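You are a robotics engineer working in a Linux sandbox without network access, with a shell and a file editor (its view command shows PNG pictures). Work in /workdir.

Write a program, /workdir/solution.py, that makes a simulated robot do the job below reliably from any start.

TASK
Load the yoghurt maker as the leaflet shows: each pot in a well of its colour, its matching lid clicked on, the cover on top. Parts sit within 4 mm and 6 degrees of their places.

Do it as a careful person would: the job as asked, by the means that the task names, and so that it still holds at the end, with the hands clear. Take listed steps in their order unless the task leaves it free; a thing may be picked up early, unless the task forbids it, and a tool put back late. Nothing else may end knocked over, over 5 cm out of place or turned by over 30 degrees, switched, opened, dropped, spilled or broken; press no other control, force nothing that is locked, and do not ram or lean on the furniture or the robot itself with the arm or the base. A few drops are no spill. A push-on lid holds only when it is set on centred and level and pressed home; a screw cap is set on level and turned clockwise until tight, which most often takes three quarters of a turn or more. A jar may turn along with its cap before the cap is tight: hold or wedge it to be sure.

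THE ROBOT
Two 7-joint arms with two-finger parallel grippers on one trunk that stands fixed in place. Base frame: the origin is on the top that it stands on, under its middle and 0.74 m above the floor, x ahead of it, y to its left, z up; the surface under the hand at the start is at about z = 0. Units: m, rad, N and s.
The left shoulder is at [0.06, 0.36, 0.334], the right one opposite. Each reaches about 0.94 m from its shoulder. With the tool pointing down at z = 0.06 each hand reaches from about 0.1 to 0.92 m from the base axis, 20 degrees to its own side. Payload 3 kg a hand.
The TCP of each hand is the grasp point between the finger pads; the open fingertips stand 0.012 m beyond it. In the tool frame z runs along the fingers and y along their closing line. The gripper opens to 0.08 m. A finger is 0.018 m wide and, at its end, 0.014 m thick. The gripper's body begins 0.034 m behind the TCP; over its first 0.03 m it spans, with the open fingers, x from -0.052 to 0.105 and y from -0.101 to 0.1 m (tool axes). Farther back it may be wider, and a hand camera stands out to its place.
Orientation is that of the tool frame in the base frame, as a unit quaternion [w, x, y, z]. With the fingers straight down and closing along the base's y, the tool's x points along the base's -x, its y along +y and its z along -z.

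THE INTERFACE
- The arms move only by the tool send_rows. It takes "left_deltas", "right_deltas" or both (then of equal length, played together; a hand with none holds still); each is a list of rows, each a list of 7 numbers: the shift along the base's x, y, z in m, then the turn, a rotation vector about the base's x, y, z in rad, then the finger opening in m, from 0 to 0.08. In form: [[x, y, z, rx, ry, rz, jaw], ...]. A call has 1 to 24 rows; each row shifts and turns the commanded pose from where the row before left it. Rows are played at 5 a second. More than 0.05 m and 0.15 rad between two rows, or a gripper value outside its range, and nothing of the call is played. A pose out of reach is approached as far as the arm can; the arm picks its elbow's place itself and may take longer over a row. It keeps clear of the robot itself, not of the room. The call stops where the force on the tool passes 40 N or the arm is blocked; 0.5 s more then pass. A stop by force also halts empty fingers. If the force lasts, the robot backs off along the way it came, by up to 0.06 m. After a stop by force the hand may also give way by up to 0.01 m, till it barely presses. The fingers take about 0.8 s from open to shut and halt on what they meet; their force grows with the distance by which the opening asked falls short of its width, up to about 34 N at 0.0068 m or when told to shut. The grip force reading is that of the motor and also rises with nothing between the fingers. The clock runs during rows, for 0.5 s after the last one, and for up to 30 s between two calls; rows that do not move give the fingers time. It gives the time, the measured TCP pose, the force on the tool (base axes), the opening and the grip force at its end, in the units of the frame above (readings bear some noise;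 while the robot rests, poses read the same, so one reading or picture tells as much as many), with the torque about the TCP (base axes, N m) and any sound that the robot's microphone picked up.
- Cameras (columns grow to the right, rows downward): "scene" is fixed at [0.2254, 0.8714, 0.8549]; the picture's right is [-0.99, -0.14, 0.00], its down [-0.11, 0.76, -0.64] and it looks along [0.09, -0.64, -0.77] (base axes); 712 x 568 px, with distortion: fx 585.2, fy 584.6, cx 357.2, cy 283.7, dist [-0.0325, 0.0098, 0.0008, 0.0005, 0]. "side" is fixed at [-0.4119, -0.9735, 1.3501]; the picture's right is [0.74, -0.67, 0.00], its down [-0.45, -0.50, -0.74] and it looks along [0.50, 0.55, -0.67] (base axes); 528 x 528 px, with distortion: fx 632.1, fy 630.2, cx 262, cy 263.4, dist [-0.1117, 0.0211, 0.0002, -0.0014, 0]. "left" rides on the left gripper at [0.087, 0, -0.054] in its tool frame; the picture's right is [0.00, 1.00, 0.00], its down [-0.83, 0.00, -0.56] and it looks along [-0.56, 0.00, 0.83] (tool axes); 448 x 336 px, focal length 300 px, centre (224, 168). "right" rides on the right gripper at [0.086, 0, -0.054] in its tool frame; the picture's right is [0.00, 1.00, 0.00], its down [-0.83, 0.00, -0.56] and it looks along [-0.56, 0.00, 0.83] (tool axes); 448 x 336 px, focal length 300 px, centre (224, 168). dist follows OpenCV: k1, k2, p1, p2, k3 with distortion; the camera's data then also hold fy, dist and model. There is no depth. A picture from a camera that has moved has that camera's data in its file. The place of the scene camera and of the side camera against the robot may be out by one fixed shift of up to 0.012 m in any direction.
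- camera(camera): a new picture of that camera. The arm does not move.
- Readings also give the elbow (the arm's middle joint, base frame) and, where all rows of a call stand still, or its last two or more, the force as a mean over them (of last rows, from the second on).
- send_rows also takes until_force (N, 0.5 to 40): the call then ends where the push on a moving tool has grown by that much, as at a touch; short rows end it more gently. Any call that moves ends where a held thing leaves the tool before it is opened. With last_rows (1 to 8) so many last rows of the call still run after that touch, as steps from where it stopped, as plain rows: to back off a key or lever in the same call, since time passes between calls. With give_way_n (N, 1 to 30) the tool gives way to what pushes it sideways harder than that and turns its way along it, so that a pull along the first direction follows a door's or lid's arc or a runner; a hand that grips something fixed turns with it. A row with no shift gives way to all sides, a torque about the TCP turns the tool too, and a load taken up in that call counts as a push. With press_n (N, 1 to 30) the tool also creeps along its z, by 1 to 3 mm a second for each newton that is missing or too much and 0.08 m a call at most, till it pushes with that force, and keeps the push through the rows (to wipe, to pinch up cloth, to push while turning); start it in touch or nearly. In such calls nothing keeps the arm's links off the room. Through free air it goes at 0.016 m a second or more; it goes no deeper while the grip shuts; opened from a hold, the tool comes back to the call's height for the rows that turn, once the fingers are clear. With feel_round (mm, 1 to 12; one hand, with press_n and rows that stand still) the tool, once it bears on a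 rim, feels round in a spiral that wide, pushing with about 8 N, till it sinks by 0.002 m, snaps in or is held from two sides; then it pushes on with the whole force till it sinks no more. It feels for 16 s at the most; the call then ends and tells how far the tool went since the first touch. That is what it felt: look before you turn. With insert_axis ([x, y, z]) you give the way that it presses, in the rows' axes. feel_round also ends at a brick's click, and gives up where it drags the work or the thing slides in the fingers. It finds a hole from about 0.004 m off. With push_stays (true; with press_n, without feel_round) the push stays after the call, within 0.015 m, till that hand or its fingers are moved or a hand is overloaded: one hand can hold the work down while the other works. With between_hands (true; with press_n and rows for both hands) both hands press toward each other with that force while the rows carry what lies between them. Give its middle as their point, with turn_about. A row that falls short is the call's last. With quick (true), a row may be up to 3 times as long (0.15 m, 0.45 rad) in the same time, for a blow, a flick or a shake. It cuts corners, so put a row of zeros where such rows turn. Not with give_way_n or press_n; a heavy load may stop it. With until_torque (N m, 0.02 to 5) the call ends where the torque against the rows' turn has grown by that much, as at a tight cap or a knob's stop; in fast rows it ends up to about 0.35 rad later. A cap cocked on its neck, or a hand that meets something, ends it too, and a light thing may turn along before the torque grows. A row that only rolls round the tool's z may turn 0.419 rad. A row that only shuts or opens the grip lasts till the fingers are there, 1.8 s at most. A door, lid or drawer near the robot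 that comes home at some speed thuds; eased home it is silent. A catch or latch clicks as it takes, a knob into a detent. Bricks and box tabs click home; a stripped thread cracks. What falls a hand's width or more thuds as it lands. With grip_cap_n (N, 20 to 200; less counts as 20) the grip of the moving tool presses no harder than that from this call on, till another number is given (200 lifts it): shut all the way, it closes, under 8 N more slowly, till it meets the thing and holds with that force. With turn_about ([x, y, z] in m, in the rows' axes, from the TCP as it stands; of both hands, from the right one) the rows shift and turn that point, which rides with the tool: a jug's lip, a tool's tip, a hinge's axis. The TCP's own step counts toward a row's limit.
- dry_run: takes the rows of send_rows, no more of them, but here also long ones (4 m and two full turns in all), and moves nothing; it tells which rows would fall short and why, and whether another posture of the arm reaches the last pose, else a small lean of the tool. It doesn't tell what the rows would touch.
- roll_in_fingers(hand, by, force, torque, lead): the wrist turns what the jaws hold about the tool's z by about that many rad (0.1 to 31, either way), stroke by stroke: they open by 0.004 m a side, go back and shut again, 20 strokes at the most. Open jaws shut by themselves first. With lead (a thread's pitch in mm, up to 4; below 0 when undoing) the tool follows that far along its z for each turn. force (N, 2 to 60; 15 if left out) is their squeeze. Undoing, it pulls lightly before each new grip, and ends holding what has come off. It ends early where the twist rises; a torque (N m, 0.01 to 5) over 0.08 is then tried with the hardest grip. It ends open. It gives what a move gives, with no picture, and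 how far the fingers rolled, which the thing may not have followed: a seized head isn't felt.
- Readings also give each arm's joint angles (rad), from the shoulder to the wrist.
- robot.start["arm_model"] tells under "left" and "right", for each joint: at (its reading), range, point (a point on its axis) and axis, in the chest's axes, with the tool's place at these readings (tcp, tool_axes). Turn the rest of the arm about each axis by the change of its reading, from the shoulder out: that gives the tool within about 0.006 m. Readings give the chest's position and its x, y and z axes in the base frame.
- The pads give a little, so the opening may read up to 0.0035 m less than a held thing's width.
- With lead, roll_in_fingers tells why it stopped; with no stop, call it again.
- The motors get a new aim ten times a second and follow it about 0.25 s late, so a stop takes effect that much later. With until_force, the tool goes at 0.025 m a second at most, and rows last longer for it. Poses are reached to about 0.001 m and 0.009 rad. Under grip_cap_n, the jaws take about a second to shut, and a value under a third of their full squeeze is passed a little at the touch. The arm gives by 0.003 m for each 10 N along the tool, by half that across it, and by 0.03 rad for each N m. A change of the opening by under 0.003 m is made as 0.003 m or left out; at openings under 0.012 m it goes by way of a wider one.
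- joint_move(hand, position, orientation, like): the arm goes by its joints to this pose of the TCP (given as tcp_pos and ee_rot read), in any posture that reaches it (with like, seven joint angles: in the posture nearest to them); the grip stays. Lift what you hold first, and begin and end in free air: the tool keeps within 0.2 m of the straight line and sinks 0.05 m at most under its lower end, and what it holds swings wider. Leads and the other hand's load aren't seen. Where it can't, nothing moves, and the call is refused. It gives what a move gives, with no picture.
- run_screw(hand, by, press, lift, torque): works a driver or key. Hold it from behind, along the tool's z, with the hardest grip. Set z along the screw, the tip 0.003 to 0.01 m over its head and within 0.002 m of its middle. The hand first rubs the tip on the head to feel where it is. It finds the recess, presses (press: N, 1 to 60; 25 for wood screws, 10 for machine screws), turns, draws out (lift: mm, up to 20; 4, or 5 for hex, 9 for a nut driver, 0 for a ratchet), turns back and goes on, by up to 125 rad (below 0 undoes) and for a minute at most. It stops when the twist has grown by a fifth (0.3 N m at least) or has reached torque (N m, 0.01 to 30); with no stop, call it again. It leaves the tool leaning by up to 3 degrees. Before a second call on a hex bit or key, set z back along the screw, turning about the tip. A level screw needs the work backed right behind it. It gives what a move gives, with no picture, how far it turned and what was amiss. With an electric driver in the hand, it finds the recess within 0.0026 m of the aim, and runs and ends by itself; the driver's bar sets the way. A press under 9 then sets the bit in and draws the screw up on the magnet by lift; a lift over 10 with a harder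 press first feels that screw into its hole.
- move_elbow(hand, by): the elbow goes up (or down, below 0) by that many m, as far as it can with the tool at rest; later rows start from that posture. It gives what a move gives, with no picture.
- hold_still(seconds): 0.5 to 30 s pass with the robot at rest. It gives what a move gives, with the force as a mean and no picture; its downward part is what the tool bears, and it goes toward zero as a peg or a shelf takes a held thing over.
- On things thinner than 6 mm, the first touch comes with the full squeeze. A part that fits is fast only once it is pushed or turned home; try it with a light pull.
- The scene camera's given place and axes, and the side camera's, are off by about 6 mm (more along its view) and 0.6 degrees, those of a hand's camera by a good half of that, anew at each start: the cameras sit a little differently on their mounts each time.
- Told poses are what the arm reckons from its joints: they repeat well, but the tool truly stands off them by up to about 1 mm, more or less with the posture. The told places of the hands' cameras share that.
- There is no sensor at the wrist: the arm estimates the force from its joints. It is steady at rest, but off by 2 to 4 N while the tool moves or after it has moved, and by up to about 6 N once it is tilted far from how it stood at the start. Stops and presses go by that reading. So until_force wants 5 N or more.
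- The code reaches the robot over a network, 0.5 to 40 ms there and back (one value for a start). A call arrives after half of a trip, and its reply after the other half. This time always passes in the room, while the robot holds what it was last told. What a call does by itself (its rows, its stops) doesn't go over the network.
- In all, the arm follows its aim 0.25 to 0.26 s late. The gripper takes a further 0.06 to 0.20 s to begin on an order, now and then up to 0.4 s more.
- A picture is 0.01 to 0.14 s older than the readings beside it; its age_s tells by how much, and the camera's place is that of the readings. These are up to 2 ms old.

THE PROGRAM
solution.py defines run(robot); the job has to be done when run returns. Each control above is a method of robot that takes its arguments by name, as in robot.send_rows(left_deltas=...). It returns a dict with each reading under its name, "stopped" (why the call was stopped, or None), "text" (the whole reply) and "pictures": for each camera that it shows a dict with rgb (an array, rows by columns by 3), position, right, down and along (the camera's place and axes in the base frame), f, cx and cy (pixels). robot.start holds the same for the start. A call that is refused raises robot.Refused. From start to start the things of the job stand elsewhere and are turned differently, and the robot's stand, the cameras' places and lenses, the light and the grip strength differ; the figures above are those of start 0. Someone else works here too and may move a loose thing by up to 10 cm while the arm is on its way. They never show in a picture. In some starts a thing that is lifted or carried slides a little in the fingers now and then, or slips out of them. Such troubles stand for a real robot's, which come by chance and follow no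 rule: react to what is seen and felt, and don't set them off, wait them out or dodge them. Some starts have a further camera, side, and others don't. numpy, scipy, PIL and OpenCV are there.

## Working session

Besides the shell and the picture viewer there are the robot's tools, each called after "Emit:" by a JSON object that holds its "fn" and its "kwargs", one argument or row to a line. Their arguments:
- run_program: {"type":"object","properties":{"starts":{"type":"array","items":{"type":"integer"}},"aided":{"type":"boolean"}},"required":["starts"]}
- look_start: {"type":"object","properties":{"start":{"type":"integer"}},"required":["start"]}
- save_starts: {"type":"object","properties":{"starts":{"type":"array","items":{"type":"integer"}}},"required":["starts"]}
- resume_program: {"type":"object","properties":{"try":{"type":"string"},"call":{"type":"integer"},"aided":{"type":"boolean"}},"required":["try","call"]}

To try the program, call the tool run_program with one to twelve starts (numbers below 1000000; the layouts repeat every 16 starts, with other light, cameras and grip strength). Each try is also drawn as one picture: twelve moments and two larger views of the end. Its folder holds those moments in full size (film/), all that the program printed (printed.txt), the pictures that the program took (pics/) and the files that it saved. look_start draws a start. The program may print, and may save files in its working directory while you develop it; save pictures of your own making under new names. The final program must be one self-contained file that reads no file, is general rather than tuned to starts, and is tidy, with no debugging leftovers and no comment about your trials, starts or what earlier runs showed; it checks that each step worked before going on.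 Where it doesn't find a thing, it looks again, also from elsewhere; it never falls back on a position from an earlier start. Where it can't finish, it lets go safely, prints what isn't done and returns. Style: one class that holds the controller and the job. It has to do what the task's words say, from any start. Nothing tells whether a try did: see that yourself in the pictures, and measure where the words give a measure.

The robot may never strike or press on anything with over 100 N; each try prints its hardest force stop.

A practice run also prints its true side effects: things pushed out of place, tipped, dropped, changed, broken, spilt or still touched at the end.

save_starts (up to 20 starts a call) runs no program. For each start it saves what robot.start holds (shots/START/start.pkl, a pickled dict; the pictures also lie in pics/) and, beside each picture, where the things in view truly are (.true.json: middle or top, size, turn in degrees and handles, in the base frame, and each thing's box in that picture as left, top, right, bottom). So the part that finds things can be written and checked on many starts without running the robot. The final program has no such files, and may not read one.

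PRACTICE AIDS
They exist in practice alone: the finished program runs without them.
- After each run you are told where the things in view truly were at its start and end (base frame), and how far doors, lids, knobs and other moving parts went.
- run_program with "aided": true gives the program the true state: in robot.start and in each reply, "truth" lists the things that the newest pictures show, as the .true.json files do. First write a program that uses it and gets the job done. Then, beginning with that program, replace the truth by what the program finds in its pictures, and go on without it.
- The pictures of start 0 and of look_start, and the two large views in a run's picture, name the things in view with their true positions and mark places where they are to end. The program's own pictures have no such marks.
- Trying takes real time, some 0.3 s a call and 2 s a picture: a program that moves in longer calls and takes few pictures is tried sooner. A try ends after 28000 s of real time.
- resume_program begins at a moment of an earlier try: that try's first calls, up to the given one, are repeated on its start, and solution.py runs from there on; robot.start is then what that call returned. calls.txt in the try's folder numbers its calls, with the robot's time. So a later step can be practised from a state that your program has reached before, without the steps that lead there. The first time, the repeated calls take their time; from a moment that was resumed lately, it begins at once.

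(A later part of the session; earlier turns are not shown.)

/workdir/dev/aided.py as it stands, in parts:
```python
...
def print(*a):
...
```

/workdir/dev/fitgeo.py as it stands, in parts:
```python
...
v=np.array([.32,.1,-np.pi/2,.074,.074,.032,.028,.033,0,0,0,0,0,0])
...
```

```bash
cd /workdir; cat src/c_motion.py
```

```text
class Setback(Exception):
    """A step did not work out and has to be tried again."""


class YoghurtJob:
    """The controller and the job."""

    def __init__(self, robot):
        self.robot = robot
        self.now = dict(robot.start)
        self.arms = {hand: arm_model(robot.start, hand) for hand in HANDS}
        self.jaw = {hand: 0.08 for hand in HANDS}
        self.mount = {hand: np.zeros(6) for hand in HANDS}
        cameras = [[*picture["position"], 0.05] for name, picture in robot.start["pictures"].items()
                   if name not in HANDS]
        columns = [np.column_stack([arm.centres[:3], arm.radii[:3]]) for arm in self.arms.values()]
        self.fixtures = np.vstack([MAST, *cameras, *columns])
        self.maker = self.leaflet = self.cover = None
        self.loose = []
        self.potted = {}
        self.lidded = set()
        self.load = {hand: None for hand in HANDS}
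        self.heard = ""
        self.refused = []
        self.random = np.random.default_rng(0)

    # ------------------------------------------------------------ readings and plain moves

    def call(self, control, **arguments):
        reply = getattr(self.robot, control)(**arguments)
        self.now.update(reply)
        self.heard += str(reply.get("heard") or "")
        return reply

    def pose(self, hand):
        w, x, y, z = self.now[hand + "_ee_rot"]
        return np.array(self.now[hand + "_tcp_pos"]), Rotation.from_quat([x, y, z, w]).as_matrix()

    def posture(self, hand):
        return np.array(self.now[hand + "_joint angles"])

    def rows_through(self, hand, poses, step, turn_step=0.13):
        rows = []
        place, tool = self.pose(hand)
        for next_place, next_tool in poses:
            shift, turn = next_place - place, rotvec(next_tool @ tool.T)
            count = max(1, int(np.ceil(max(norm(shift) / step, norm(turn) / turn_step))))
            rows += [[*map(float, shift / count), *map(float, turn / count), self.jaw[hand]]] * count
            place, tool = next_place, next_tool
        return rows

    def play(self, hand, rows, **options):
        """Plays rows; returns why they were stopped, or None."""
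        for first in range(0, len(rows), 24):
            stopped = self.call("send_rows", **{hand + "_deltas": rows[first:first + 24]}, **options)["stopped"]
            if stopped:
                return stopped
        return None

    def still(self, hand, count):
        return [[0.0] * 6 + [self.jaw[hand]]] * count

    def in_reach(self, hand, poses):
        rows = self.rows_through(hand, poses, np.inf, np.inf)
        return "fall short" not in self.robot.dry_run(**{hand + "_deltas": rows})["text"]

    def glide(self, hand, poses, step=0.04, within=0.004):
        """Straight moves through free air, ending at rest on the last pose."""
        for _ in range(3):
            if self.play(hand, self.rows_through(hand, poses, step) + self.still(hand, 2)):
                raise Setback("a move was stopped")
            poses = poses[-1:]
            if norm(self.pose(hand)[0] - poses[0][0]) < within:
                return
        if norm(self.pose(hand)[0] - poses[0][0]) > 0.005:
            raise Setback("a move fell short")

    def lower(self, hand, place, tool, step=0.005, force=8):
        """A straight move that ends at a touch; returns whether it did."""
        return bool(self.play(hand, self.rows_through(hand, [(place, tool)], step), until_force=force))

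    def rise(self, hand, height):
        """Goes straight up to this height of the TCP, as far as the arm can."""
        place, tool = self.pose(hand)
        for _ in range(2):
            if self.pose(hand)[0][2] < height - 0.003:
                self.play(hand, self.rows_through(hand, [(np.array([*place[:2], height]), tool)], 0.03)
                          + self.still(hand, 1))

    def set_jaw(self, hand, opening, force=200):
        self.jaw[hand] = float(opening)
        self.play(hand, self.still(hand, 1), grip_cap_n=force)

    # ------------------------------------------------------------ clearance

    def obstacles(self, skip=None):
        things = [self.maker, self.leaflet, self.cover, *self.loose]
        for well, pot in self.potted.items():
            things.append(pot)
            if well in self.lidded:
                things.append(make_thing("lid", [*pot.place[:2], LID_SEAT]))
        return [thing for thing in things if thing is not None and thing is not skip]

    def room_gap(self, centres, radii, skip=None, table=True):
        """Least gap between spheres and the room, for each entry of a batch."""
        gap = WALL_X - centres[..., 0]
        if table:
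            gap = np.minimum(gap, centres[..., 2])
        for thing in self.obstacles(skip):
            gap = np.minimum(gap, distance_to(thing, centres))
        return (gap - radii).min(-1)

    def stand_gap(self, centres, radii):
        """Least gap between spheres and the robot's fixed parts, for each entry of a batch."""
        aside = np.minimum(*[norm((centres - arm.foot)[..., :2]) for arm in self.arms.values()]) - PEDESTAL_RADIUS
        pedestals = np.hypot(np.maximum(aside, 0), np.maximum(centres[..., 2] - PEDESTAL_TOP, 0)) - radii
        return np.minimum(pedestals.min(-1), least_gap(centres, radii, self.fixtures[:, :3], self.fixtures[:, 3]))

    def tool_spheres(self, hand, opening=None):
        spheres = hand_spheres(self.now[hand + "_gripper_width"] if opening is None else opening)
        load = self.load[hand]
        return spheres if load is None else np.vstack([spheres, load.spheres])

    def tool_gaps(self, places, tools, spheres, skip=None):
        """Gaps of a gripper at these poses to the room and to the robot's fixed parts."""
        centres = places[:, None] + spheres[:, :3] @ np.swapaxes(tools, 1, 2)
        body = spheres[:, 2] < -0.02
        room = np.minimum(self.room_gap(centres, spheres[:, 3], skip, table=False),
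                          (centres[:, body, 2] - spheres[body, 3]).min(1))
        return room, self.stand_gap(centres, spheres[:, 3])

    def arm_spheres(self, hand, postures, spheres):
        arm = self.arms[hand]
        centres, places, tools = forward(arm, postures)
        centres = np.concatenate([centres, places[:, None] + spheres[:, :3] @ np.swapaxes(tools, 1, 2)], 1)
        return centres, np.append(arm.radii, spheres[:, 3]), np.append(arm.link, np.full(len(spheres), 8))

    def arm_gaps(self, hand, postures, spheres, skip=None, other_posture=None):
        """Gaps of a whole arm in these postures to the room and to the robot."""
        other = HANDS[1 - HANDS.index(hand)]
        centres, radii, link = self.arm_spheres(hand, postures, spheres)
        moving, outer, inner = link > 2, link > 4, link < 6
        links = moving & (link < 8)
        room = np.minimum(self.room_gap(centres[:, link == 8], radii[link == 8], skip, table=False),
                          self.room_gap(centres[:, links], radii[links] + 0.01))
        own = least_gap(centres[:, outer], radii[outer], centres[:, inner], radii[inner],
                        link[outer, None] - link[inner] >= 3)
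        posture = self.posture(other) if other_posture is None else other_posture
        others, other_radii, _ = self.arm_spheres(other, posture, self.tool_spheres(other))
        near = least_gap(centres[:, moving], radii[moving], others[0], other_radii)
        return room, np.min([own, near, self.stand_gap(centres[:, moving], radii[moving])], 0)

    # ------------------------------------------------------------ moves by the joints

    def rest_posture(self, hand, outward=1.0):
        """A raised posture, turned outward by this angle."""
        return np.array([-outward, -0.6, 0.0, 1.8, 0.0, 1.9, 0.0])

    def joint_routes(self, hand, goal):
        """Yields lists of postures that lead clear of everything to the goal."""
        arm, start, spheres = self.arms[hand], self.posture(hand), self.tool_spheres(hand)
        ample = np.array([0.035, 0.025, 0.16])

        def margins(postures):
            room, body = self.arm_gaps(hand, postures, spheres)
            return np.stack([room, body, forward(arm, postures)[1][:, 2]], 1)

        ends = margins(np.array([start, goal]))

        def is_clear(route):
            for first, second in zip(route, route[1:]):
                postures = np.linspace(first, second, int(abs(second - first).max() / 0.05) + 2)
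                away = abs(postures[:, None] - np.array([start, goal])).max(2)
                wanted = np.minimum(ample, (ends - 0.004 + 0.03 * away[..., None]).min(1))
                if (margins(postures[::4]) < wanted[::4]).any() or (margins(postures) < wanted).any():
                    return False
            return True

        if is_clear([start, goal]):
            yield [goal]
        rest = self.rest_posture(hand, 0.0)
        for attempt in range(400):
            spread = 0.15 + attempt / 500
            vias = []
            for share in [0.5] if attempt % 2 == 0 else [0.1, 0.9]:
                via = start + share * (goal - start)
                via += self.random.uniform(0, spread) * (rest - via) * [0, 1, 1, 1, 1, 1, 0]
                via += self.random.normal(0, 0.6 * spread, 7)
                vias.append(np.clip(via, arm.limits[:, 0] + 0.15, arm.limits[:, 1] - 0.15))
            if (margins(np.array(vias)) > ample).all() and is_clear([start, *vias, goal]):
                yield [*vias, goal]

    def joint_step(self, hand, posture):
        """One joint move; returns whether the robot took it."""
        _, places, tools = forward(self.arms[hand], posture)
        x, y, z, w = Rotation.from_matrix(tools[0]).as_quat().tolist()
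        try:
            reply = self.call("joint_move", hand=hand, position=places[0].tolist(), orientation=[w, x, y, z],
                              like=posture.tolist())
        except self.robot.Refused as refusal:
            print("REFUSED", refusal, places[0].round(3), posture.round(2), np.round(self.arm_gaps(hand, posture, self.tool_spheres(hand)), 3).ravel())
            return False
        if reply["stopped"]:
            raise Setback("a joint move was stopped")
        return True

    def swing(self, hand, goal):
        """Goes to a posture in short joint moves along a clear route."""
        for attempt in range(4):
            routes = list(islice(self.joint_routes(hand, goal), 2 if attempt else 1))
            if not routes:
                break
            corners = [self.posture(hand)] + routes[-1]
            steps = [posture for first, second in zip(corners, corners[1:])
                     for posture in np.linspace(first, second, int(abs(second - first).max() / 0.9) + 2)[1:]]
            if all(self.joint_step(hand, posture) for posture in steps):
                return
        raise Setback("no clear way for the %s arm" % hand)

    def pose_costs(self, places, tools, spheres, skip=None):
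        """How awkward these poses are for the gripper alone; infinite where it does not fit."""
        room, body = self.tool_gaps(places, tools, spheres, skip)
        cost = 3 * np.arccos(np.clip(-tools[:, 2, 2], -1, 1)) + 5 * shortfall(room, 0.02) + 5 * shortfall(body, 0.03)
        return np.where((room > 0.002) & (body > BODY_GAP), cost, np.inf)

    def rate_postures(self, hand, places, tools, spheres, skip=None, costs=None):
        """Workable postures for these poses, best first, as (pose index, posture, cost)."""
        arm, other = self.arms[hand], HANDS[1 - HANDS.index(hand)]
        if costs is None:
            costs = self.pose_costs(places, tools, spheres, skip)
        order = np.argsort(costs)[:np.isfinite(costs).sum()]
        rated = []
        for first in range(0, len(order), 100):
            batch = order[first:first + 100]
            if len(rated) > 200 and costs[batch[0]] > rated[0][2]:
                break
            index, postures = inverse(arm, places[batch], tools[batch])
            ease = (costs[batch[index]] + 4 * shortfall(joint_room(arm, postures), 0.35)
                    + 2.0 * (abs(postures[:, 4]) > 1.6) + abs(postures) @ [0.15, 0, 0.35, 0, 0.35, 0, 0.15])
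            best = np.argsort(ease)
            best = np.append(best[:200], best[200::max(len(best) // 200, 1)])
            if len(best):
                room, body = self.arm_gaps(hand, postures[best], spheres, skip, self.rest_posture(other, 0.4))
                cost = ease[best] + 3 * shortfall(room, 0.02) + 5 * shortfall(body, 0.04)
                valid = (room > 0.002) & (body > BODY_GAP)
                rated += zip(batch[index[best]][valid], postures[best][valid], cost[valid])
                rated.sort(key=lambda entry: entry[2])
        return rated

    def make_way(self, hand, postures):
        """Rests the other arm where it is clear of these postures of the working one."""
        other, spheres = HANDS[1 - HANDS.index(hand)], self.tool_spheres(hand)
        rests = [self.rest_posture(other, outward) for outward in (1.0, 0.4, 1.6, 0.0, 2.2)]
        rests.sort(key=lambda rest: abs(rest - self.posture(other)).max() > 0.1)
        gaps = np.array([self.arm_gaps(hand, np.array(postures), spheres, None, rest)[1].min() for rest in rests])
        rest = rests[np.argmax(gaps >= min(gaps.max(), 0.08) - 0.002)]
        if abs(rest - self.posture(other)).max() > 0.1:
            self.swing(other, rest)

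    def go_to(self, hand, place, tool):
        """Brings an empty hand to a pose in free air."""
        rated = self.rate_postures(hand, place[None], tool[None], self.tool_spheres(hand))
        if not rated:
            raise Setback("a pose is out of reach")
        posture = min(rated, key=lambda entry: entry[2] + 0.2 * abs(entry[1] - self.posture(hand)).max())[1]
        self.make_way(hand, [posture])
        self.swing(hand, posture)
        self.play(hand, self.still(hand, 1))
```

```bash
cd /workdir; cat src/d_job.py; cat dev/aided.py
```

```text
    # ------------------------------------------------------------ picking up

    def grip_point(self, thing, tools):
        """Where the TCP goes. On a lid, a leaning finger's lowest corner stays just off the table."""
        lean = -tools[..., 2] * [1, 1, 0]
        if thing.kind == "lid":
            return thing.place + 0.016 * lean + (0.0015 + abs(tools[..., 2, :]) @ [0.009, 0, 0.012])[..., None] * UP
        return thing.place + 0.010 * lean + GRIP_HEIGHT[thing.kind] * UP

    def grasps(self, thing):
        """Ways to take a thing, best first. The hand comes from above, or partly along its own lean."""
        tilts = [0] if thing.kind == "cover" else [0, -10, 10, -20, 20, -26, -30, -33, 30, 40, -40, -48, 46, 50, 56, 63]
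        yaw, tilt, slant = grid(np.radians(np.arange(0, 360, 7.5)), np.radians(tilts), [0, 1])
        yaw, tilt, slant = [values[(slant == 0) | (abs(tilt) > 0.3)] for values in (yaw, tilt, slant)]
        tools, spheres = tool_down(yaw, tilt), hand_spheres(OPENING[thing.kind][0])
        places = self.grip_point(thing, tools)
        rises = HOVER[thing.kind] * unit(UP - 2 * slant[:, None] * tools[..., 2])
        costs = np.max([self.pose_costs(places + share * rises, tools, spheres, thing) for share in (0, 0.5, 1)], 0)
        options = []
        for hand in HANDS:
            far = 1.5 * norm(thing.place - self.arms[hand].foot)
            for index, posture, cost in self.rate_postures(hand, places + rises, tools, spheres, thing, costs + far):
                options.append(Record(hand=hand, place=places[index], tool=tools[index], rise=rises[index],
                                      tilt=tilt[index], yaw=yaw[index], posture=posture, cost=cost))
        return sorted(options, key=lambda option: option.cost)

    def low_posture(self, thing, grasp):
        """The posture in which the arm ends a grasp's descent, or None if it is not clear."""
        arm, other = self.arms[grasp.hand], HANDS[1 - HANDS.index(grasp.hand)]
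        _, postures = inverse(arm, grasp.place[None], grasp.tool[None], 120)
        postures = postures[np.argsort(norm(postures - grasp.posture))[:5]]
        if len(postures):
            room, body = self.arm_gaps(grasp.hand, postures, hand_spheres(OPENING[thing.kind][0]), thing,
                                       self.rest_posture(other, 0.4))
            if abs(postures[0] - grasp.posture).max() < 0.8 and room.min() > 0 and body.max() > BODY_GAP:
                return postures[0]
        return None

    def approach(self, thing):
        """Brings a hand over the thing and returns a grasp that the arm can make from there."""
        known = len(self.refused)
        for grasp in self.grasps(thing):
            if any(grasp.hand == old.hand and norm(grasp.place - old.place) < 0.02
                   and abs(grasp.posture - old.posture).max() < 0.3 for old in self.refused):
                continue
            low = self.low_posture(thing, grasp)
            if low is None:
                continue
            self.make_way(grasp.hand, [grasp.posture, low])
            self.set_jaw(grasp.hand, OPENING[thing.kind][0])
            try:
                self.swing(grasp.hand, grasp.posture)
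                if self.in_reach(grasp.hand, [(grasp.place, grasp.tool)]):
                    return grasp
            except Setback as setback:
                print("Approach:", setback, grasp.hand, np.degrees([grasp.yaw, grasp.tilt]).round(), round(grasp.cost, 2))
            self.refused.append(grasp)
            if len(self.refused) == known + 10:
                break
        raise Setback("no way to reach the %s" % thing.kind)

    def grip(self, thing):
        """Closes a hand on a thing where it stands; returns the grasp."""
        grasp = self.approach(thing)
        hand, planned = grasp.hand, thing.place.copy()
        self.play(hand, self.still(hand, 1))
        self.sight(hand, thing)
        if norm(thing.place - planned) > 0.012:
            raise Setback("the %s has been moved" % thing.kind)
        place = self.grip_point(thing, grasp.tool)
        if self.tool_gaps(place[None], grasp.tool[None], self.tool_spheres(hand), thing)[0][0] < 0:
            raise Setback("something is in the fingers' way")
        self.glide(hand, [(place + grasp.rise, grasp.tool)])
        self.lower(hand, place, grasp.tool)
        if norm(self.pose(hand)[0] - place) > 0.004:
            self.refused.append(grasp)
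            self.play(hand, self.rows_through(hand, [(place + grasp.rise, grasp.tool)], 0.02))
            raise Setback("the hand did not get down to the %s" % thing.kind)
        self.set_jaw(hand, *SQUEEZE[thing.kind])
        self.take_load(hand, thing)
        self.cover = None if thing is self.cover else self.cover
        self.loose = [other for other in self.loose if other is not thing]
        self.check_grip(hand)
        return grasp

    def fetch(self, thing, goal, yaw=None):
        """Brings a thing to above the goal and returns the hand that holds it.

        A thing that can be had only in an awkward grasp is first set down in the open and taken anew.
        """
        for _ in range(4):
            grasp = self.grip(thing)
            hand = grasp.hand
            if abs(grasp.tilt) < 0.4 and self.carry(hand, [goal], yaw):
                return hand
            if thing.kind == "cover" or not self.set_aside(hand):
                self.refused.append(grasp)
                self.put_back(hand, grasp.rise)
            thing = self.cover if thing.kind == "cover" else self.loose[-1]
        raise Setback("no way to carry the %s" % thing.kind)

    def take_load(self, hand, thing):
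        """Notes how the thing sits in the hand."""
        place, tool = self.pose(hand)
        spheres = thing_spheres(thing)
        spheres[:, :3] = (spheres[:, :3] - place) @ tool
        self.load[hand] = Record(kind=thing.kind, colour=thing.colour, spheres=spheres,
                                 place=(thing.place - place) @ tool, axis=thing.axis @ tool,
                                 length=spin(UP, thing.yaw)[:, 0] @ tool)

    def held(self, hand):
        """The thing in the hand, in the base frame."""
        (place, tool), load = self.pose(hand), self.load[hand]
        length = tool @ load.length
        return make_thing(load.kind, place + tool @ load.place, load.colour,
                          np.arctan2(length[1], length[0]), tool @ load.axis)

    def check_grip(self, hand):
        kind = self.load[hand].kind
        if abs(self.now[hand + "_gripper_width"] - OPENING[kind][1]) > 0.004:
            raise Setback("the %s is not in the fingers" % kind)

    # ------------------------------------------------------------ carrying and setting down

    def level_paths(self, hand, start, end, tool, turn):
        """Level paths that keep the gripper and its load clear, the best first."""
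        spheres, middle, foot = self.tool_spheres(hand), (start + end) / 2, self.arms[hand].foot
        vias = [middle] + [np.array([x, y, end[2]]) for x in (0.3, 0.37, 0.44) for y in (start[1], middle[1])]
        vias += [foot + end[2] * UP + 0.34 * unit((point - foot) * [1, 1, 0]) for point in (start, middle)]
        share = np.linspace(0, 1, 31)
        paths = []
        for via in vias:
            lengths = np.cumsum([0, norm(via - start), norm(end - via)]) + [0, 1e-6, 2e-6]
            places = np.stack([np.interp(share * lengths[2], lengths, axis) for axis in zip(start, via, end)], 1)
            for late in (0.0, 0.4):
                tools = spin(UP, turn * np.clip((share - late) / (1 - late), 0, 1)) @ tool
                room, body = self.tool_gaps(places, tools, spheres)
                if room.min() > min(0.008, room[0] - 0.002) and body.min() > min(0.015, body[0] - 0.002):
                    cost = lengths[2] + 0.1 * late + shortfall(body, 0.08).mean() + shortfall(room, 0.03).mean()
                    paths.append((cost, list(zip(places[::3], tools[::3]))))
        return [poses for _, poses in sorted(paths, key=lambda path: path[0])]

    def ways(self, hand, goal, yaw, height):
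        """Yields ways to carry the load to the goal: poses at this height, then the pose at the goal."""
        load, thing, posture = self.load[hand], self.held(hand), self.posture(hand)
        turns = wrap(np.radians(np.arange(0, 360, 7.5)) if yaw is None else yaw - thing.yaw + np.array([0, np.pi]))
        upright = righting(thing.axis) @ self.pose(hand)[1]
        start = np.array([*thing.place[:2], height]) - upright @ load.place
        tools = spin(UP, turns) @ upright
        places = goal - tools @ load.place
        rated = self.rate_postures(hand, places, tools, hand_spheres(OPENING[load.kind][2]))
        tried = []
        for index, end, _ in sorted(rated, key=lambda entry: entry[2] + 0.4 * abs(entry[1] - posture)[2::2].sum()):
            turn = turns[index]
            if len(tried) == 4 or any(abs(wrap(turn - old)) < 0.4 for old in tried):
                continue
            if not tried:
                self.make_way(hand, [posture, end])
            tried.append(turn)
            for way_round in [turn] + [turn - 2 * np.pi * np.sign(turn)] * int(abs(turn) > 1.5):
                above = places[index] + (height - goal[2]) * UP
                for poses in self.level_paths(hand, start, above, upright, way_round)[:4:3]:
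                    yield poses + [(places[index], tools[index])]

    def carry(self, hand, goals, yaw=None, heights=(CARRY_HEIGHT,), tries=12):
        """Lifts the load and carries it to above the first goal that it can; returns whether it did."""
        for goal in goals:
            for height in heights:
                for poses in islice(self.ways(hand, goal, yaw, height), tries):
                    if self.in_reach(hand, poses):
                        self.glide(hand, poses[:1], step=0.025)
                        self.check_grip(hand)
                        self.glide(hand, poses[1:-1])
                        self.check_grip(hand)
                        return True
        return False

    def open_spots(self, thing):
        """Free places on the table where a hand can come from straight above, the nearest first."""
        x, y = grid(np.arange(0.2, 0.49, 0.02), np.arange(-0.7, 0.71, 0.02))
        spots = np.stack([x, y, 0 * x], 1)[abs(y) < max(0.45, abs(thing.place[1]))]
        room = self.room_gap(spots[:, None] + 0.02 * UP, RADIUS[thing.kind], table=False)
        base = np.minimum(*[norm(spots - arm.foot) for arm in self.arms.values()])
        cost = norm(spots - thing.place) + 0.5 * shortfall(room, 0.06) + 2 * np.maximum(0.34 - base, 0)
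        chosen = []
        for index in np.argsort(cost):
            if room[index] > 0.02 and all(norm(spots[index] - spot) > 0.05 for spot in chosen) and len(chosen) < 10:
                chosen.append(spots[index])
        return chosen

    def set_aside(self, hand):
        """Sets the load down in the open, carried as low as it can be; returns whether it did."""
        if not self.carry(hand, self.open_spots(self.held(hand)), None, (0.012, 0.028, CARRY_HEIGHT), 2):
            return False
        self.seat(hand, self.held(hand).place * [1, 1, 0])
        self.put_back(hand, (0.125 - self.pose(hand)[0][2]) * UP)
        return True

    def put_back(self, hand, rise):
        """Lets go of a load that stands on the table."""
        thing, (place, tool) = self.held(hand), self.pose(hand)
        thing = make_thing(thing.kind, thing.place * [1, 1, 0], thing.colour, thing.yaw)
        self.load[hand] = None
        self.set_jaw(hand, OPENING[thing.kind][0])
        self.play(hand, self.rows_through(hand, [(place + rise, tool)], 0.02) + self.still(hand, 1))
        if thing.kind == "cover":
            self.cover = thing
        else:
            self.loose.append(thing)

    def pose_for(self, hand, goal, yaw=None):
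        """The tool's pose that puts the load's underside, upright, at the goal."""
        thing, tool = self.held(hand), self.pose(hand)[1]
        tool = righting(thing.axis) @ tool
        if yaw is not None:
            tool = spin(UP, wrap(yaw - thing.yaw, np.pi)) @ tool
        return goal - tool @ self.load[hand].place, tool

    def seat(self, hand, goal, yaw=None):
        """Lowers the load until it bears; returns how far above the goal it did."""
        if not self.lower(hand, *self.pose_for(hand, goal + 0.005 * UP, yaw)):
            self.lower(hand, *self.pose_for(hand, goal - 0.006 * UP, yaw), step=0.0012, force=6)
        self.check_grip(hand)
        return self.held(hand).place[2] - goal[2]

    def release(self, hand, clear=0.125):
        self.set_jaw(hand, OPENING[self.load[hand].kind][2])
        self.load[hand] = None
        self.rise(hand, clear)

    # ------------------------------------------------------------ the job

    def put_pot(self, pot, well):
        hand = self.fetch(pot, np.array([*well_places(self.maker)[well, :2], WELL_FLOOR]))
        for height in (DECK + 0.014, None, DECK + 0.014, None):
            self.sight_load(hand)
            middle = well_places(self.maker)[well, :2]
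            self.glide(hand, [self.pose_for(hand, np.array([*middle, self.held(hand).place[2]]))], within=0.001)
            if height:
                self.lower(hand, *self.pose_for(hand, np.array([*middle, height])))
                self.play(hand, self.still(hand, 1))
            elif self.seat(hand, np.array([*middle, WELL_FLOOR])) < 0.006:
                break
            else:
                self.rise(hand, self.pose(hand)[0][2] + 0.014)
        else:
            raise Setback("the pot does not go into its well")
        self.potted[well] = make_thing("pot", [*middle, WELL_FLOOR], pot.colour)
        self.release(hand)
        self.sight_well(hand, well)

    def put_lid(self, lid, well):
        hand = self.fetch(lid, np.array([*self.potted[well].place[:2], LID_SEAT]))
        self.sight_load(hand, well)
        middle = self.potted[well].place[:2]
        self.glide(hand, [self.pose_for(hand, np.array([*middle, self.held(hand).place[2]]))], within=0.0007)
        self.heard = ""
        above = self.seat(hand, np.array([*middle, LID_SEAT]))
        print("lid above", above, self.heard)
        self.release(hand, 0.11)
        self.lidded.add(well)
        self.sight_well(hand, well)
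        self.press_lid(hand, well)

    def press_lid(self, hand, well):
        top = np.array([*self.potted[well].place[:2], LID_SEAT + HEIGHT["lid"] + 0.012])
        tool = righting(-self.pose(hand)[1][:, 2]) @ self.pose(hand)[1]
        self.jaw[hand] = 0.014
        self.glide(hand, [(top + 0.016 * UP, tool)])
        self.set_jaw(hand, 0.014)
        self.lower(hand, top - 0.004 * UP, tool, step=0.002, force=6)
        print("touch", self.pose(hand)[0][2] - top[2], self.heard)
        for force in (20, 30):
            self.play(hand, self.still(hand, 8), press_n=force)
            print("press", force, self.pose(hand)[0] - top, self.now[hand + "_wrist_force"], self.heard)
            if 'snap' in self.heard:
                break
        self.rise(hand, 0.13)

    def put_cover(self):
        self.sight_cover()
        hand = self.fetch(self.cover, self.maker.place + DECK * UP, self.maker.yaw)
        self.sight_load(hand)
        self.glide(hand, [self.pose_for(hand, self.maker.place + CARRY_HEIGHT * UP, self.maker.yaw)], within=0.001)
        above = self.seat(hand, self.maker.place + DECK * UP, self.maker.yaw)
        print("cover above", above)
        self.cover = self.held(hand)
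        self.release(hand, 0.2)
        self.sight_well(hand, 0)

    def recover(self):
        for hand in HANDS:
            if self.load[hand] is not None:
                print("Setback with load", self.now[hand + "_gripper_width"], self.pose(hand)[0])
                self.shot(hand, "lost")
                if abs(self.now[hand + "_gripper_width"] - OPENING[self.load[hand].kind][1]) < 0.003:
                    self.lower(hand, *self.pose_for(hand, self.held(hand).place * [1, 1, 0]))
                self.load[hand] = None
                self.set_jaw(hand, 0.07)
            self.rise(hand, 0.13)
        self.survey()

    def work(self):
        for hand in HANDS:
            place, tool = self.pose(hand)
            self.glide(hand, [(place + [-0.02, 0, 0.06], tool), (np.array([0.42, place[1], 0.45]), tool)])
        self.survey()
        self.calibrate()
        for kind in ("pot", "lid"):
            for well in range(6):
                for _ in range(2):
                    if kind == "lid" and well not in self.potted:
                        break
                    try:
                        options = [t for t in self.loose if (t.kind, t.colour) == (kind, COLOURS[well // 2])]
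                        if not options:
                            raise Setback("not found")
                        thing = max(options, key=lambda t: min(norm(t.place - a.foot) for a in self.arms.values()))
                        (self.put_pot if kind == "pot" else self.put_lid)(thing, well)
                        break
                    except Setback as setback:
                        print("Setback:", kind, well, setback)
                        self.recover()
        for _ in range(3):
            try:
                self.put_cover()
                break
            except Setback as setback:
                print("Setback: cover", setback)
                self.recover()
        for hand in HANDS:
            self.swing(hand, self.rest_posture(hand))

import pickle, time, traceback, builtins
LOG=open('log.txt','w')
def print(*a):
    t=' '.join(map(str,a)); LOG.write(t+'\n'); LOG.flush()
    if t.startswith(('Setback','MOVED','REFUSED','Traceback','cpu','HEARD')): builtins.print(t[:160] if not t.startswith('Trace') else t)
NAMES={'strawberry pot':('pot','red'),'mango pot':('pot','yellow'),'plain pot':('pot','blue'),'red lid':('lid','red'),'yellow lid':('lid','yellow'),'blue lid':('lid','blue'),'clear cover':('cover',None),'yoghurt maker':('maker',None),'leaflet':('leaflet',None)}
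def true_things(truth):
    out=[]
    for t in truth or []:
        if t['name'] not in NAMES: continue
        k,c=NAMES[t['name']]; th=make_thing(k,[*t['centre'][:2],t['centre'][2]-t['size'][2]/2],c,np.radians(t['yaw'])); th.tilt=t['tilt']; out.append(th)
    return out
class Aided(YoghurtJob):
    shots=[]
    def call(self,control,**a):
        r=super().call(control,**a)
        if control!='camera':
            h=a.get('hand') or ('left' if 'left_deltas' in a else 'right')
            extra=[l for l in r['text'].split('\n') if not l.startswith(('left_','right_','chest','truth','time','stops so')) and 'joints allow' not in l]
            dev=np.round(abs(np.array(a['like'])-self.posture(h)).max(),2) if 'like' in a else ''
            print('  %6.1f %s %s %s w%.4f F%s q%s %s %s'%(r['time'],control[:5],h[0],r[h+'_tcp_pos'],r[h+'_gripper_width'],r[h+'_wrist_force'],np.round(r[h+'_joint angles'],1).tolist(),dev,' '.join(extra)[:260]))
        if r.get('heard') and r['heard']!='snap': print('HEARD',r['heard'],r['time'])
        return r
    def in_reach(self,hand,poses):
        rows=self.rows_through(hand,poses,np.inf,np.inf); t=self.robot.dry_run(**{hand+'_deltas':rows})['text'].split('\n')[0]
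        if 'fall short' in t: print('  dry',t[:250])
        return 'fall short' not in t
    def approach(self,thing):
        t0=time.process_time(); print('PICK',thing.kind,thing.colour,np.round(thing.place,3)); g=super().approach(thing)
        print('GRASP',g.hand,'yaw',round(np.degrees(g.yaw)),'tilt',round(np.degrees(g.tilt)),'cost %.2f'%g.cost,'cpu %.1f'%(time.process_time()-t0)); return g
    def shot(self,cam,name,**k):
        r=self.robot.camera(camera=cam)
        self.shots.append(dict(name=name,cam=cam,pic=r['pictures'][cam],st={k:v for k,v in self.now.items() if k not in('pictures','truth','text')},truth=r.get('truth'),load=self.load.get(cam),**k))
        T=true_things(r.get('truth'))
        for t in T:
            old=[u for u in [self.maker,self.cover,self.leaflet,*self.loose] if u is not None and (u.kind,u.colour)==(t.kind,t.colour)]
            if self.loose and old and t.place[2]<.005 and min(norm(u.place-t.place) for u in old)>.004 and name!='survey': print('MOVED',t.kind,t.colour,np.round(t.place,3),round(min(norm(u.place-t.place) for u in old),3),self.now['time'],name)
        return T
    def absorb(self,T):
        for t in T:
            if t.kind=='maker': self.maker=t
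            if t.kind=='leaflet': self.leaflet=t
            if t.kind=='cover' and t.place[2]<.01:
                if self.cover is None: self.cover=t
                self.cover.place,self.cover.yaw=t.place,t.yaw
    def survey(self):
        first=self.maker is None
        if first: self.leaflet=make_thing('leaflet',[.58,.15,0],yaw=-np.pi/2)
        A=[]
        for hand,x,y,tilt in (('left',.425,.62,44),('left',.425,.32,44),('left',.38,.36,10),('left',.38,.05,10),('left',.425,.02,44),('right',.425,-.3,44),('right',.38,-.3,10),('right',.425,-.62,44)):
            self.go_to(hand,np.array([x,y,.42]),tool_down(0.,np.radians(tilt))); A+=self.shot(hand,'survey')
        self.shot('scene','scene')
        self.absorb(A); self.loose=[]
        for t in A:
            if t.kind in RADIUS and t.tilt>20: print('TIPPED',t.kind,t.colour,t.place,t.tilt)
            if t.kind in RADIUS and t.place[2]<.005 and t.tilt<20 and all(norm(t.place-u.place)>.01 for u in self.loose): self.loose.append(t)
        print('SURVEY',len(self.loose))
    def calibrate(self):
        for hand in ('right','left'):
            d=self.maker.place-self.arms[hand].foot; a=np.arctan2(d[1],d[0])
            for yaw,tilt in ((-1.3,0),(0,.5),(1.3,0)):
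                try:
                    self.go_to(hand,self.maker.place+[0,0,.19],tool_down(a+yaw,tilt)); self.absorb(self.shot(hand,'calib'))
                except Setback as e: print('calib',e)
    def sight_cover(self):
        for a,b in ((0,34),(1.5,34),(-1.5,20)):
            tool=tool_down(a,np.radians(b)); along=tool@[-.56,0,.83]
            try:
                self.go_to('right',self.cover.place+[0,0,.04]-.33*along-tool@[.087,0,-.054],tool); self.absorb(self.shot('right','cover'))
            except Setback as e: print('cover view',e)
    def sight(self,hand,thing):
        T=self.shot(hand,'hover',kind=thing.kind,colour=thing.colour,at=thing.place.copy()); self.absorb(T)
        c=[t for t in T if (t.kind,t.colour)==(thing.kind,thing.colour) and norm(t.place-thing.place)<.12]
        if not c: raise Setback('not in sight')
        t=min(c,key=lambda t:norm(t.place-thing.place)); thing.place=t.place
    def sight_load(self,hand,well=None):
        T=self.shot(hand,'load',well=well); self.absorb(T); h=self.held(hand)
        t=min([t for t in T if (t.kind,t.colour)==(h.kind,h.colour)],key=lambda t:norm(t.place-h.place))
        print('INHAND',h.kind,np.round((t.place-h.place)*1000,1),'tilt',t.tilt,'yaw',round(np.degrees(wrap(t.yaw-h.yaw))))
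        self.take_load(hand,t)
        if well is not None:
            self.potted[well].place=min([t for t in T if t.kind=='pot'],key=lambda t:norm(t.place-self.potted[well].place)).place
    def sight_well(self,hand,well):
        self.play(hand,self.still(hand,1)); T=self.shot(hand,'well',well=well); w=well_places(self.maker)[well]
        print('WELL',[(t.kind,np.round((t.place-w*[1,1,0])*1000).tolist(),t.tilt) for t in T if norm((t.place-w)[:2])<.03])
def run(robot):
    j=Aided(robot)
    try: j.work()
    except Exception: print(traceback.format_exc())
    pickle.dump(j.shots,open('shots.pkl','wb')); print('cpu',time.process_time())
```

```bash
cd /workdir; cat dev/off.py dev/mont.py dev/colstat.py dev/fitgeo.py dev/lg.sh; ls runs; ls runs/011_start12; python3 - <<'E'
import pickle,glob,collections
for f in sorted(glob.glob('runs/*/shots.pkl')):
    try:
        S=pickle.load(open(f,'rb'))
        print(f,dict(collections.Counter(s['name'] for s in S)))
    except Exception as e: print(f,e)
S=pickle.load(open('runs/011_start12/shots.pkl','rb'))
s=S[0]; print({k:(v if k!='rgb' else v.shape) for k,v in s['pic'].items()}); print(s['truth'][:3])
E
```

```text
import pickle,json,glob,sys,time
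exec(''.join(open('/workdir/src/'+f).read() for f in sorted(__import__('os').listdir('/workdir/src'))))
NAMES={'strawberry pot':('pot','red'),'mango pot':('pot','yellow'),'plain pot':('pot','blue'),'red lid':('lid','red'),'yellow lid':('lid','yellow'),'blue lid':('lid','blue'),'clear cover':('cover',None),'yoghurt maker':('maker',None),'leaflet':('leaflet',None)}
def true_things(truth):
    out=[]
    for t in truth or []:
        if t['name'] not in NAMES: continue
        k,c=NAMES[t['name']]; th=make_thing(k,[*t['centre'][:2],t['centre'][2]-t['size'][2]/2],c,np.radians(t['yaw'])); th.tilt=t['tilt']; out.append(th)
    return out
def truth(s):
    T={}
    for f in glob.glob(f'/workdir/shots/{s}/pics/*.true.json'):
        for t in json.load(open(f))['things']: T[(t['name'],tuple(t['centre']))]=t
    return true_things(T.values())
def job(s):
    j=YoghurtJob(Record(start=pickle.load(open(f'/workdir/shots/{s}/start.pkl','rb'))))
    for t in truth(s):
        if t.kind in RADIUS: j.loose.append(t)
        else: setattr(j,t.kind,t)
    return j
import sys,pickle,numpy as np,cv2
# usage: mont.py shots.pkl scale cols name...
S=pickle.load(open(sys.argv[1],'rb')); sc=float(sys.argv[2]); cols=int(sys.argv[3]); names=sys.argv[4:]
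ims=[]
for i,s in enumerate(S):
    if names and not any(n==s['name'] or n==str(i) or (n.endswith('*') and s['name'].startswith(n[:-1])) for n in names): continue
    im=s['pic']['rgb'][...,::-1]
    if s['cam'] in('left','right'): im=im[::-1,::-1]
    im=cv2.resize(np.ascontiguousarray(im),(int(448*sc),int(336*sc)),interpolation=cv2.INTER_CUBIC)
    cv2.putText(im,f"{i} {s['name']}",(4,int(336*sc)-6),0,0.5,(255,255,0),1); ims.append(im)
while len(ims)%cols: ims.append(np.zeros_like(ims[0]))
cv2.imwrite('/tmp/m.png',np.vstack([np.hstack(ims[i:i+cols]) for i in range(0,len(ims),cols)]))
exec(open('/workdir/dev/off.py').read())
runs=['006_start0','008_start1','008_start3','008_start4','011_start2','011_start7','011_start9','011_start10','011_start12','011_start15']
def proj(p,X):
    c=(X-np.array(p['position']))@np.array([p['right'],p['down'],p['along']]).T
    return np.stack([p['cx']+p['f']*c[...,0]/c[...,2],p['cy']+p['f']*c[...,1]/c[...,2]],-1),c[...,2]
def samp(im,p,X):
    uv,z=proj(p,np.atleast_2d(X)); ok=(z>0)&(uv[:,0]>3)&(uv[:,0]<444)&(uv[:,1]>3)&(uv[:,1]<235)
    return list(im[uv[ok,1].round().astype(int),uv[ok,0].round().astype(int)])
for r in runs:
    S=pickle.load(open(f'runs/{r}/shots.pkl','rb'))
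    for cam in HANDS:
        D={}
        for s in S:
            if s['cam']!=cam or s['name'] not in('survey','hover','calib','cover'): continue
            p=s['pic']; im=cv2.GaussianBlur(p['rgb'].astype(np.float32),(0,0),.8); eye=np.array(p['position'])
            low=im[270:].reshape(-1,3); 
            w=s['st'][cam+'_gripper_width']; q=s['st'][cam+'_ee_rot']; R=Rotation.from_quat([*q[1:],q[0]]).as_matrix(); tcp=np.array(s['st'][cam+'_tcp_pos'])
            for side in(-1,1):
                uv,_=proj(p,tcp+R@np.array([.009,side*(w/2+.0115),.0])); u,v=uv.round().astype(int)
                if 0<=u<448 and 0<=v<336: D.setdefault('finger',[]).append(im[v,u])
            D.setdefault('median',[]).append(np.median(im[:235].reshape(-1,3),0))
            for t in true_things(s['truth']):
                if t.tilt>5: continue
                if t.kind=='lid' and t.place[2]<.005: D.setdefault('lid'+t.colour[0],[]).extend(samp(im,p,t.place+.012*UP+.014*circle(4)))
                if t.kind=='pot' and t.place[2]<.005 and s['name']=='hover' and norm(t.place-s['at'])<.01:
                    d=unit((eye-t.place)*[1,1,0]); D.setdefault('cream',[]).extend(samp(im,p,t.place+.025*d+.013*UP))
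                if t.kind=='maker' and s['name']=='calib': D.setdefault('deck',[]).extend(samp(im,p,t.place+DECK*UP+spin(UP,t.yaw)@[.038,0,0]))
                if t.kind=='cover' and t.place[2]<.005: D.setdefault('knob',[]).extend(samp(im,p,t.place+.08*UP)); D.setdefault('cover',[]).extend(samp(im,p,t.place+.057*UP+.05*circle(6)))
        out=[]
        for k in('finger','knob','median','deck','cream','cover','lidr','lidy','lidb'):
            if not D.get(k): out.append(k+' -'); continue
            a=np.median(np.log(np.array(D[k])+2),0); out.append('%s %3d %+.2f %+.2f|'%(k[:4],np.exp(a[1]),a[0]-a[1],a[2]-a[1]))
        print(r[9:].rjust(2),cam[0],*out)
import pickle,numpy as np,cv2
from scipy.optimize import least_squares
from scipy.spatial.transform import Rotation as Rot
from scipy.ndimage import map_coordinates
S=pickle.load(open('runs/002_start0/shots.pkl','rb'))
def proj(p,X,he):
    R=np.array([p['right'],p['down'],p['along']]); c=(X-p['position'])@R.T
    c=(c-he[:3])@Rot.from_rotvec(he[3:]).as_matrix()
    return np.stack([p['cx']-.5+p['f']*c[...,0]/c[...,2],p['cy']-.5+p['f']*c[...,1]/c[...,2]],-1)
th=np.linspace(0,2*np.pi,60,endpoint=False)
def pts(v,dr=0):
    x,y,a,px,py,z,ri,ro=v[:8]
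    out=[]
    for i in(-1,0,1):
        for j in(-.5,.5):
            cx=x+np.cos(a)*i*px-np.sin(a)*j*py; cy=y+np.sin(a)*i*px+np.cos(a)*j*py
            for r in(ri,ro): out.append(np.stack([cx+(r+dr)*np.cos(th),cy+(r+dr)*np.sin(th),z+0*th],-1))
    return np.array(out)
v=np.array([.32,.1,-np.pi/2,.074,.074,.032,.028,.033,0,0,0,0,0,0])
for it,rng in enumerate([8,6,4,3,2,2]):
    obs=[]
    for k in ((4,) if it<2 else (4,5,6)):
        p=S[k]['pic']; im=p['rgb'].astype(float); sat=cv2.GaussianBlur(im.max(2)-im.min(2),(0,0),0.6)
        u=proj(p,pts(v),v[8:]); n=proj(p,pts(v,1e-4),v[8:])-u
        t=np.roll(u,1,1)-np.roll(u,-1,1); nn=np.stack([t[...,1],-t[...,0]],-1); nn/=np.linalg.norm(nn,axis=-1,keepdims=True); nn*=np.sign((nn*n).sum(-1))[...,None]
        s=np.arange(-rng*(1 if k==4 else 2),rng*(1 if k==4 else 2)+.01,.25); q=u[...,None,:]+nn[...,None,:]*s[:,None]
        g=np.gradient(map_coordinates(sat,[q[...,1],q[...,0]],order=3),axis=-1)*4
        g[1::2]*=-1
        b=g.argmax(-1); ok=(g.max(-1)>12)&(u[...,0]>5)&(u[...,0]<442)&(u[...,1]>5)&(u[...,1]<330)
        obs.append((p,u+nn*s[b][...,None],nn,ok))
    def res(w):
        r=[(((proj(p,pts(w),w[8:])-e)*nn).sum(-1))[ok] for p,e,nn,ok in obs]
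        return np.concatenate(r+[w[8:11]/.003*3,w[11:]/.006*3,(w[:2]-[.32,.1])/.0005*3, [(w[5]-.032)/.01]])
    v=least_squares(res,v,loss='soft_l1',f_scale=.5,x_scale=.001).x
    print(np.round(v,5),np.median(abs(res(v))),[o[3].sum() for o in obs])
#!/bin/bash
# lg.sh run : compact event list
grep -nE "^(PICK|GRASP|Setback|HEARD|MOVED|Approach|TIPPED|Trace)" runs/$1/log.txt | cut -c1-${2:-110} | awk -F: '{k=$2} k!=p{print} {p=k}'
002_start0
003_start0
004_start6
005_start14
006_start0
007_start1
007_start2
008_start1
008_start2
008_start3
008_start4
009_start14
010_start14
011_start10
011_start12
011_start15
011_start2
011_start7
011_start9
calls.txt
film
film.png
log.txt
pics
printed.txt
shots.pkl
solution.py
runs/002_start0/shots.pkl {'l0': 1, 'leaf': 1, 'leafL': 1, 'leafR': 1, 'maker': 1, 'maker2': 1, 'maker3': 1, 'pot1': 1, 'pot2': 1, 'cover1': 1, 'cover2': 1, 'cover3': 1, 'lid1': 1, 'lid2': 1}
runs/003_start0/shots.pkl {'hover': 1, 'at': 1, 'shut': 1, 'lift': 1, 'over': 1, 'in': 6, 'done': 1, 'lhover': 1, 'ltouch': 1, 'lshut': 1, 'llift': 1, 'lover': 1, 'lover2': 1, 'lon': 1, 'lpressed': 1, 'ldone': 1, 'chover': 1, 'cshut': 1, 'clift': 1, 'cover': 1, 'cover2': 1, 'sc': 1, 'con': 1, 'cdone': 1}
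runs/004_start6/shots.pkl {'side': 1, 'back': 1, 'back30': 1}
runs/006_start0/shots.pkl {'survey': 24, 'scene': 3, 'calib': 6, 'hover': 14, 'load': 19, 'well': 13}
runs/008_start1/shots.pkl {'survey': 8, 'scene': 1, 'calib': 6, 'hover': 13, 'load': 19, 'well': 13, 'cover': 2}
runs/008_start2/shots.pkl {'survey': 104, 'scene': 13, 'calib': 6, 'hover': 7, 'load': 7, 'well': 4}
runs/008_start3/shots.pkl {'survey': 64, 'scene': 8, 'calib': 6, 'hover': 12, 'load': 15, 'well': 10}
runs/008_start4/shots.pkl {'survey': 16, 'scene': 2, 'calib': 6, 'hover': 3, 'load': 4, 'well': 2}
runs/011_start10/shots.pkl {'survey': 8, 'scene': 1, 'calib': 6, 'hover': 15, 'load': 19, 'well': 13, 'cover': 2}
runs/011_start12/shots.pkl {'survey': 40, 'scene': 5, 'calib': 6, 'hover': 17, 'lost': 2, 'load': 16, 'well': 11, 'cover': 2}
runs/011_start15/shots.pkl {'survey': 24, 'scene': 3, 'calib': 6, 'hover': 15, 'load': 16, 'well': 11, 'lost': 1, 'cover': 2}
runs/011_start2/shots.pkl {'survey': 8, 'scene': 1, 'calib': 6, 'hover': 16, 'load': 19, 'well': 13, 'cover': 2}
runs/011_start7/shots.pkl {'survey': 16, 'scene': 2, 'calib': 6, 'hover': 16, 'load': 19, 'well': 13, 'lost': 1, 'cover': 2}
runs/011_start9/shots.pkl {'survey': 8, 'scene': 1, 'calib': 6, 'hover': 15, 'load': 19, 'well': 13, 'cover': 2}
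{'position': array([0.3999, 0.6211, 0.5185]), 'right': array([ 6.0e-04,  1.0e+00, -2.8e-03]), 'down': array([ 0.9853, -0.0011, -0.1709]), 'along': array([-0.1709, -0.0027, -0.9853]), 'f': 299.5, 'cx': 224.0, 'cy': 168.0, 'age_s': 0.05, 'rgb': (336, 448, 3)}
[{'name': 'yoghurt maker', 'centre': [0.342, 0.195, 0.022], 'size': [0.26, 0.184, 0.044], 'yaw': 92.0, 'tilt': 0, 'foot_top_z': [0.0, 0.044]}, {'name': 'strawberry pot', 'centre': [0.366, 0.554, 0.033], 'size': [0.052, 0.052, 0.066], 'yaw': -151.0, 'tilt': 0, 'foot_top_z': [0.0, 0.066]}, {'name': 'strawberry pot', 'centre': [0.171, 0.462, 0.033], 'size': [0.052, 0.052, 0.066], 'yaw': -12.0, 'tilt': 0, 'foot_top_z': [0.0, 0.066]}]
```

```bash
cd /workdir; python3 dev/mont.py runs/011_start12/shots.pkl 1 3 survey
```

```text
(no output)
```

View /tmp/m.png

```text
read_image /tmp/m.png failed: ret.returncode=1, ret.stderr=b'convert: the picture is 1344x4704 pixels; each side may be at most 4096\n'
```

```bash
cd /workdir; python3 dev/mont.py runs/011_start12/shots.pkl 1 3 0 1 2 3 4 5 6 7 9
```

```text
(no output)
```

View /tmp/m.png

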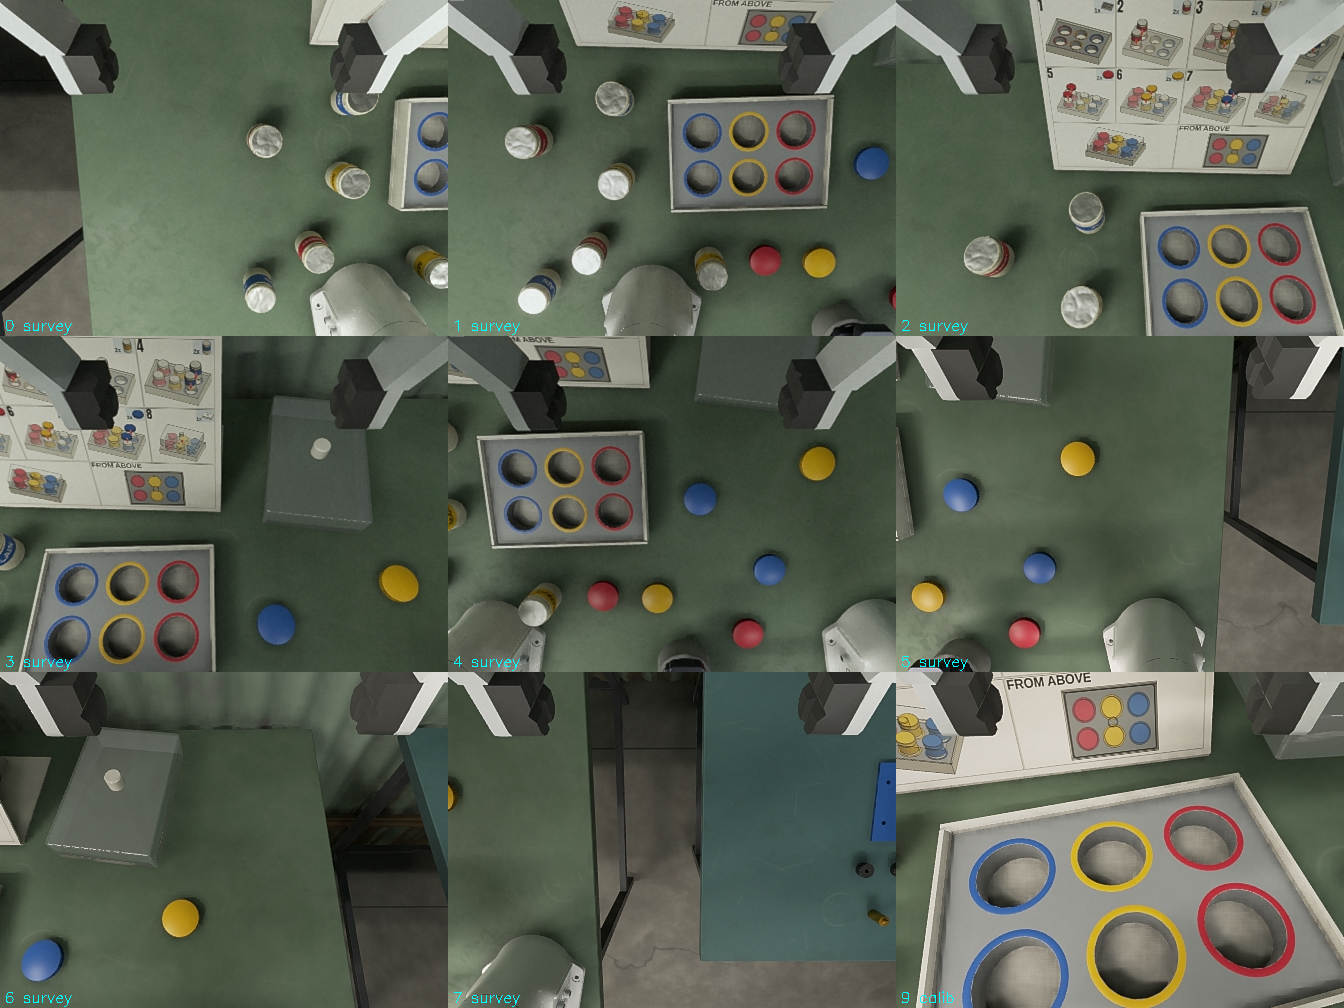

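```bash
cd /workdir; python3 - <<'E'
import pickle
S=pickle.load(open('runs/011_start12/shots.pkl','rb'))
print([(i,s['name']) for i,s in enumerate(S) if s['name'] not in('survey','calib','scene')])
E
python3 dev/mont.py runs/011_start2/shots.pkl 0.75 4 hover
```

```text
[(15, 'hover'), (16, 'lost'), (26, 'hover'), (27, 'hover'), (28, 'load'), (29, 'load'), (30, 'well'), (49, 'hover'), (50, 'hover'), (51, 'lost'), (61, 'hover'), (62, 'load'), (63, 'load'), (64, 'well'), (65, 'hover'), (66, 'hover'), (67, 'load'), (68, 'load'), (69, 'well'), (70, 'hover'), (71, 'load'), (72, 'load'), (73, 'well'), (74, 'hover'), (75, 'hover'), (76, 'load'), (77, 'load'), (78, 'well'), (79, 'hover'), (80, 'load'), (81, 'well'), (82, 'hover'), (83, 'load'), (84, 'well'), (85, 'hover'), (86, 'load'), (87, 'well'), (88, 'hover'), (89, 'load'), (90, 'well'), (91, 'hover'), (92, 'load'), (93, 'well'), (94, 'cover'), (95, 'cover'), (96, 'hover'), (97, 'load'), (98, 'well')]
```

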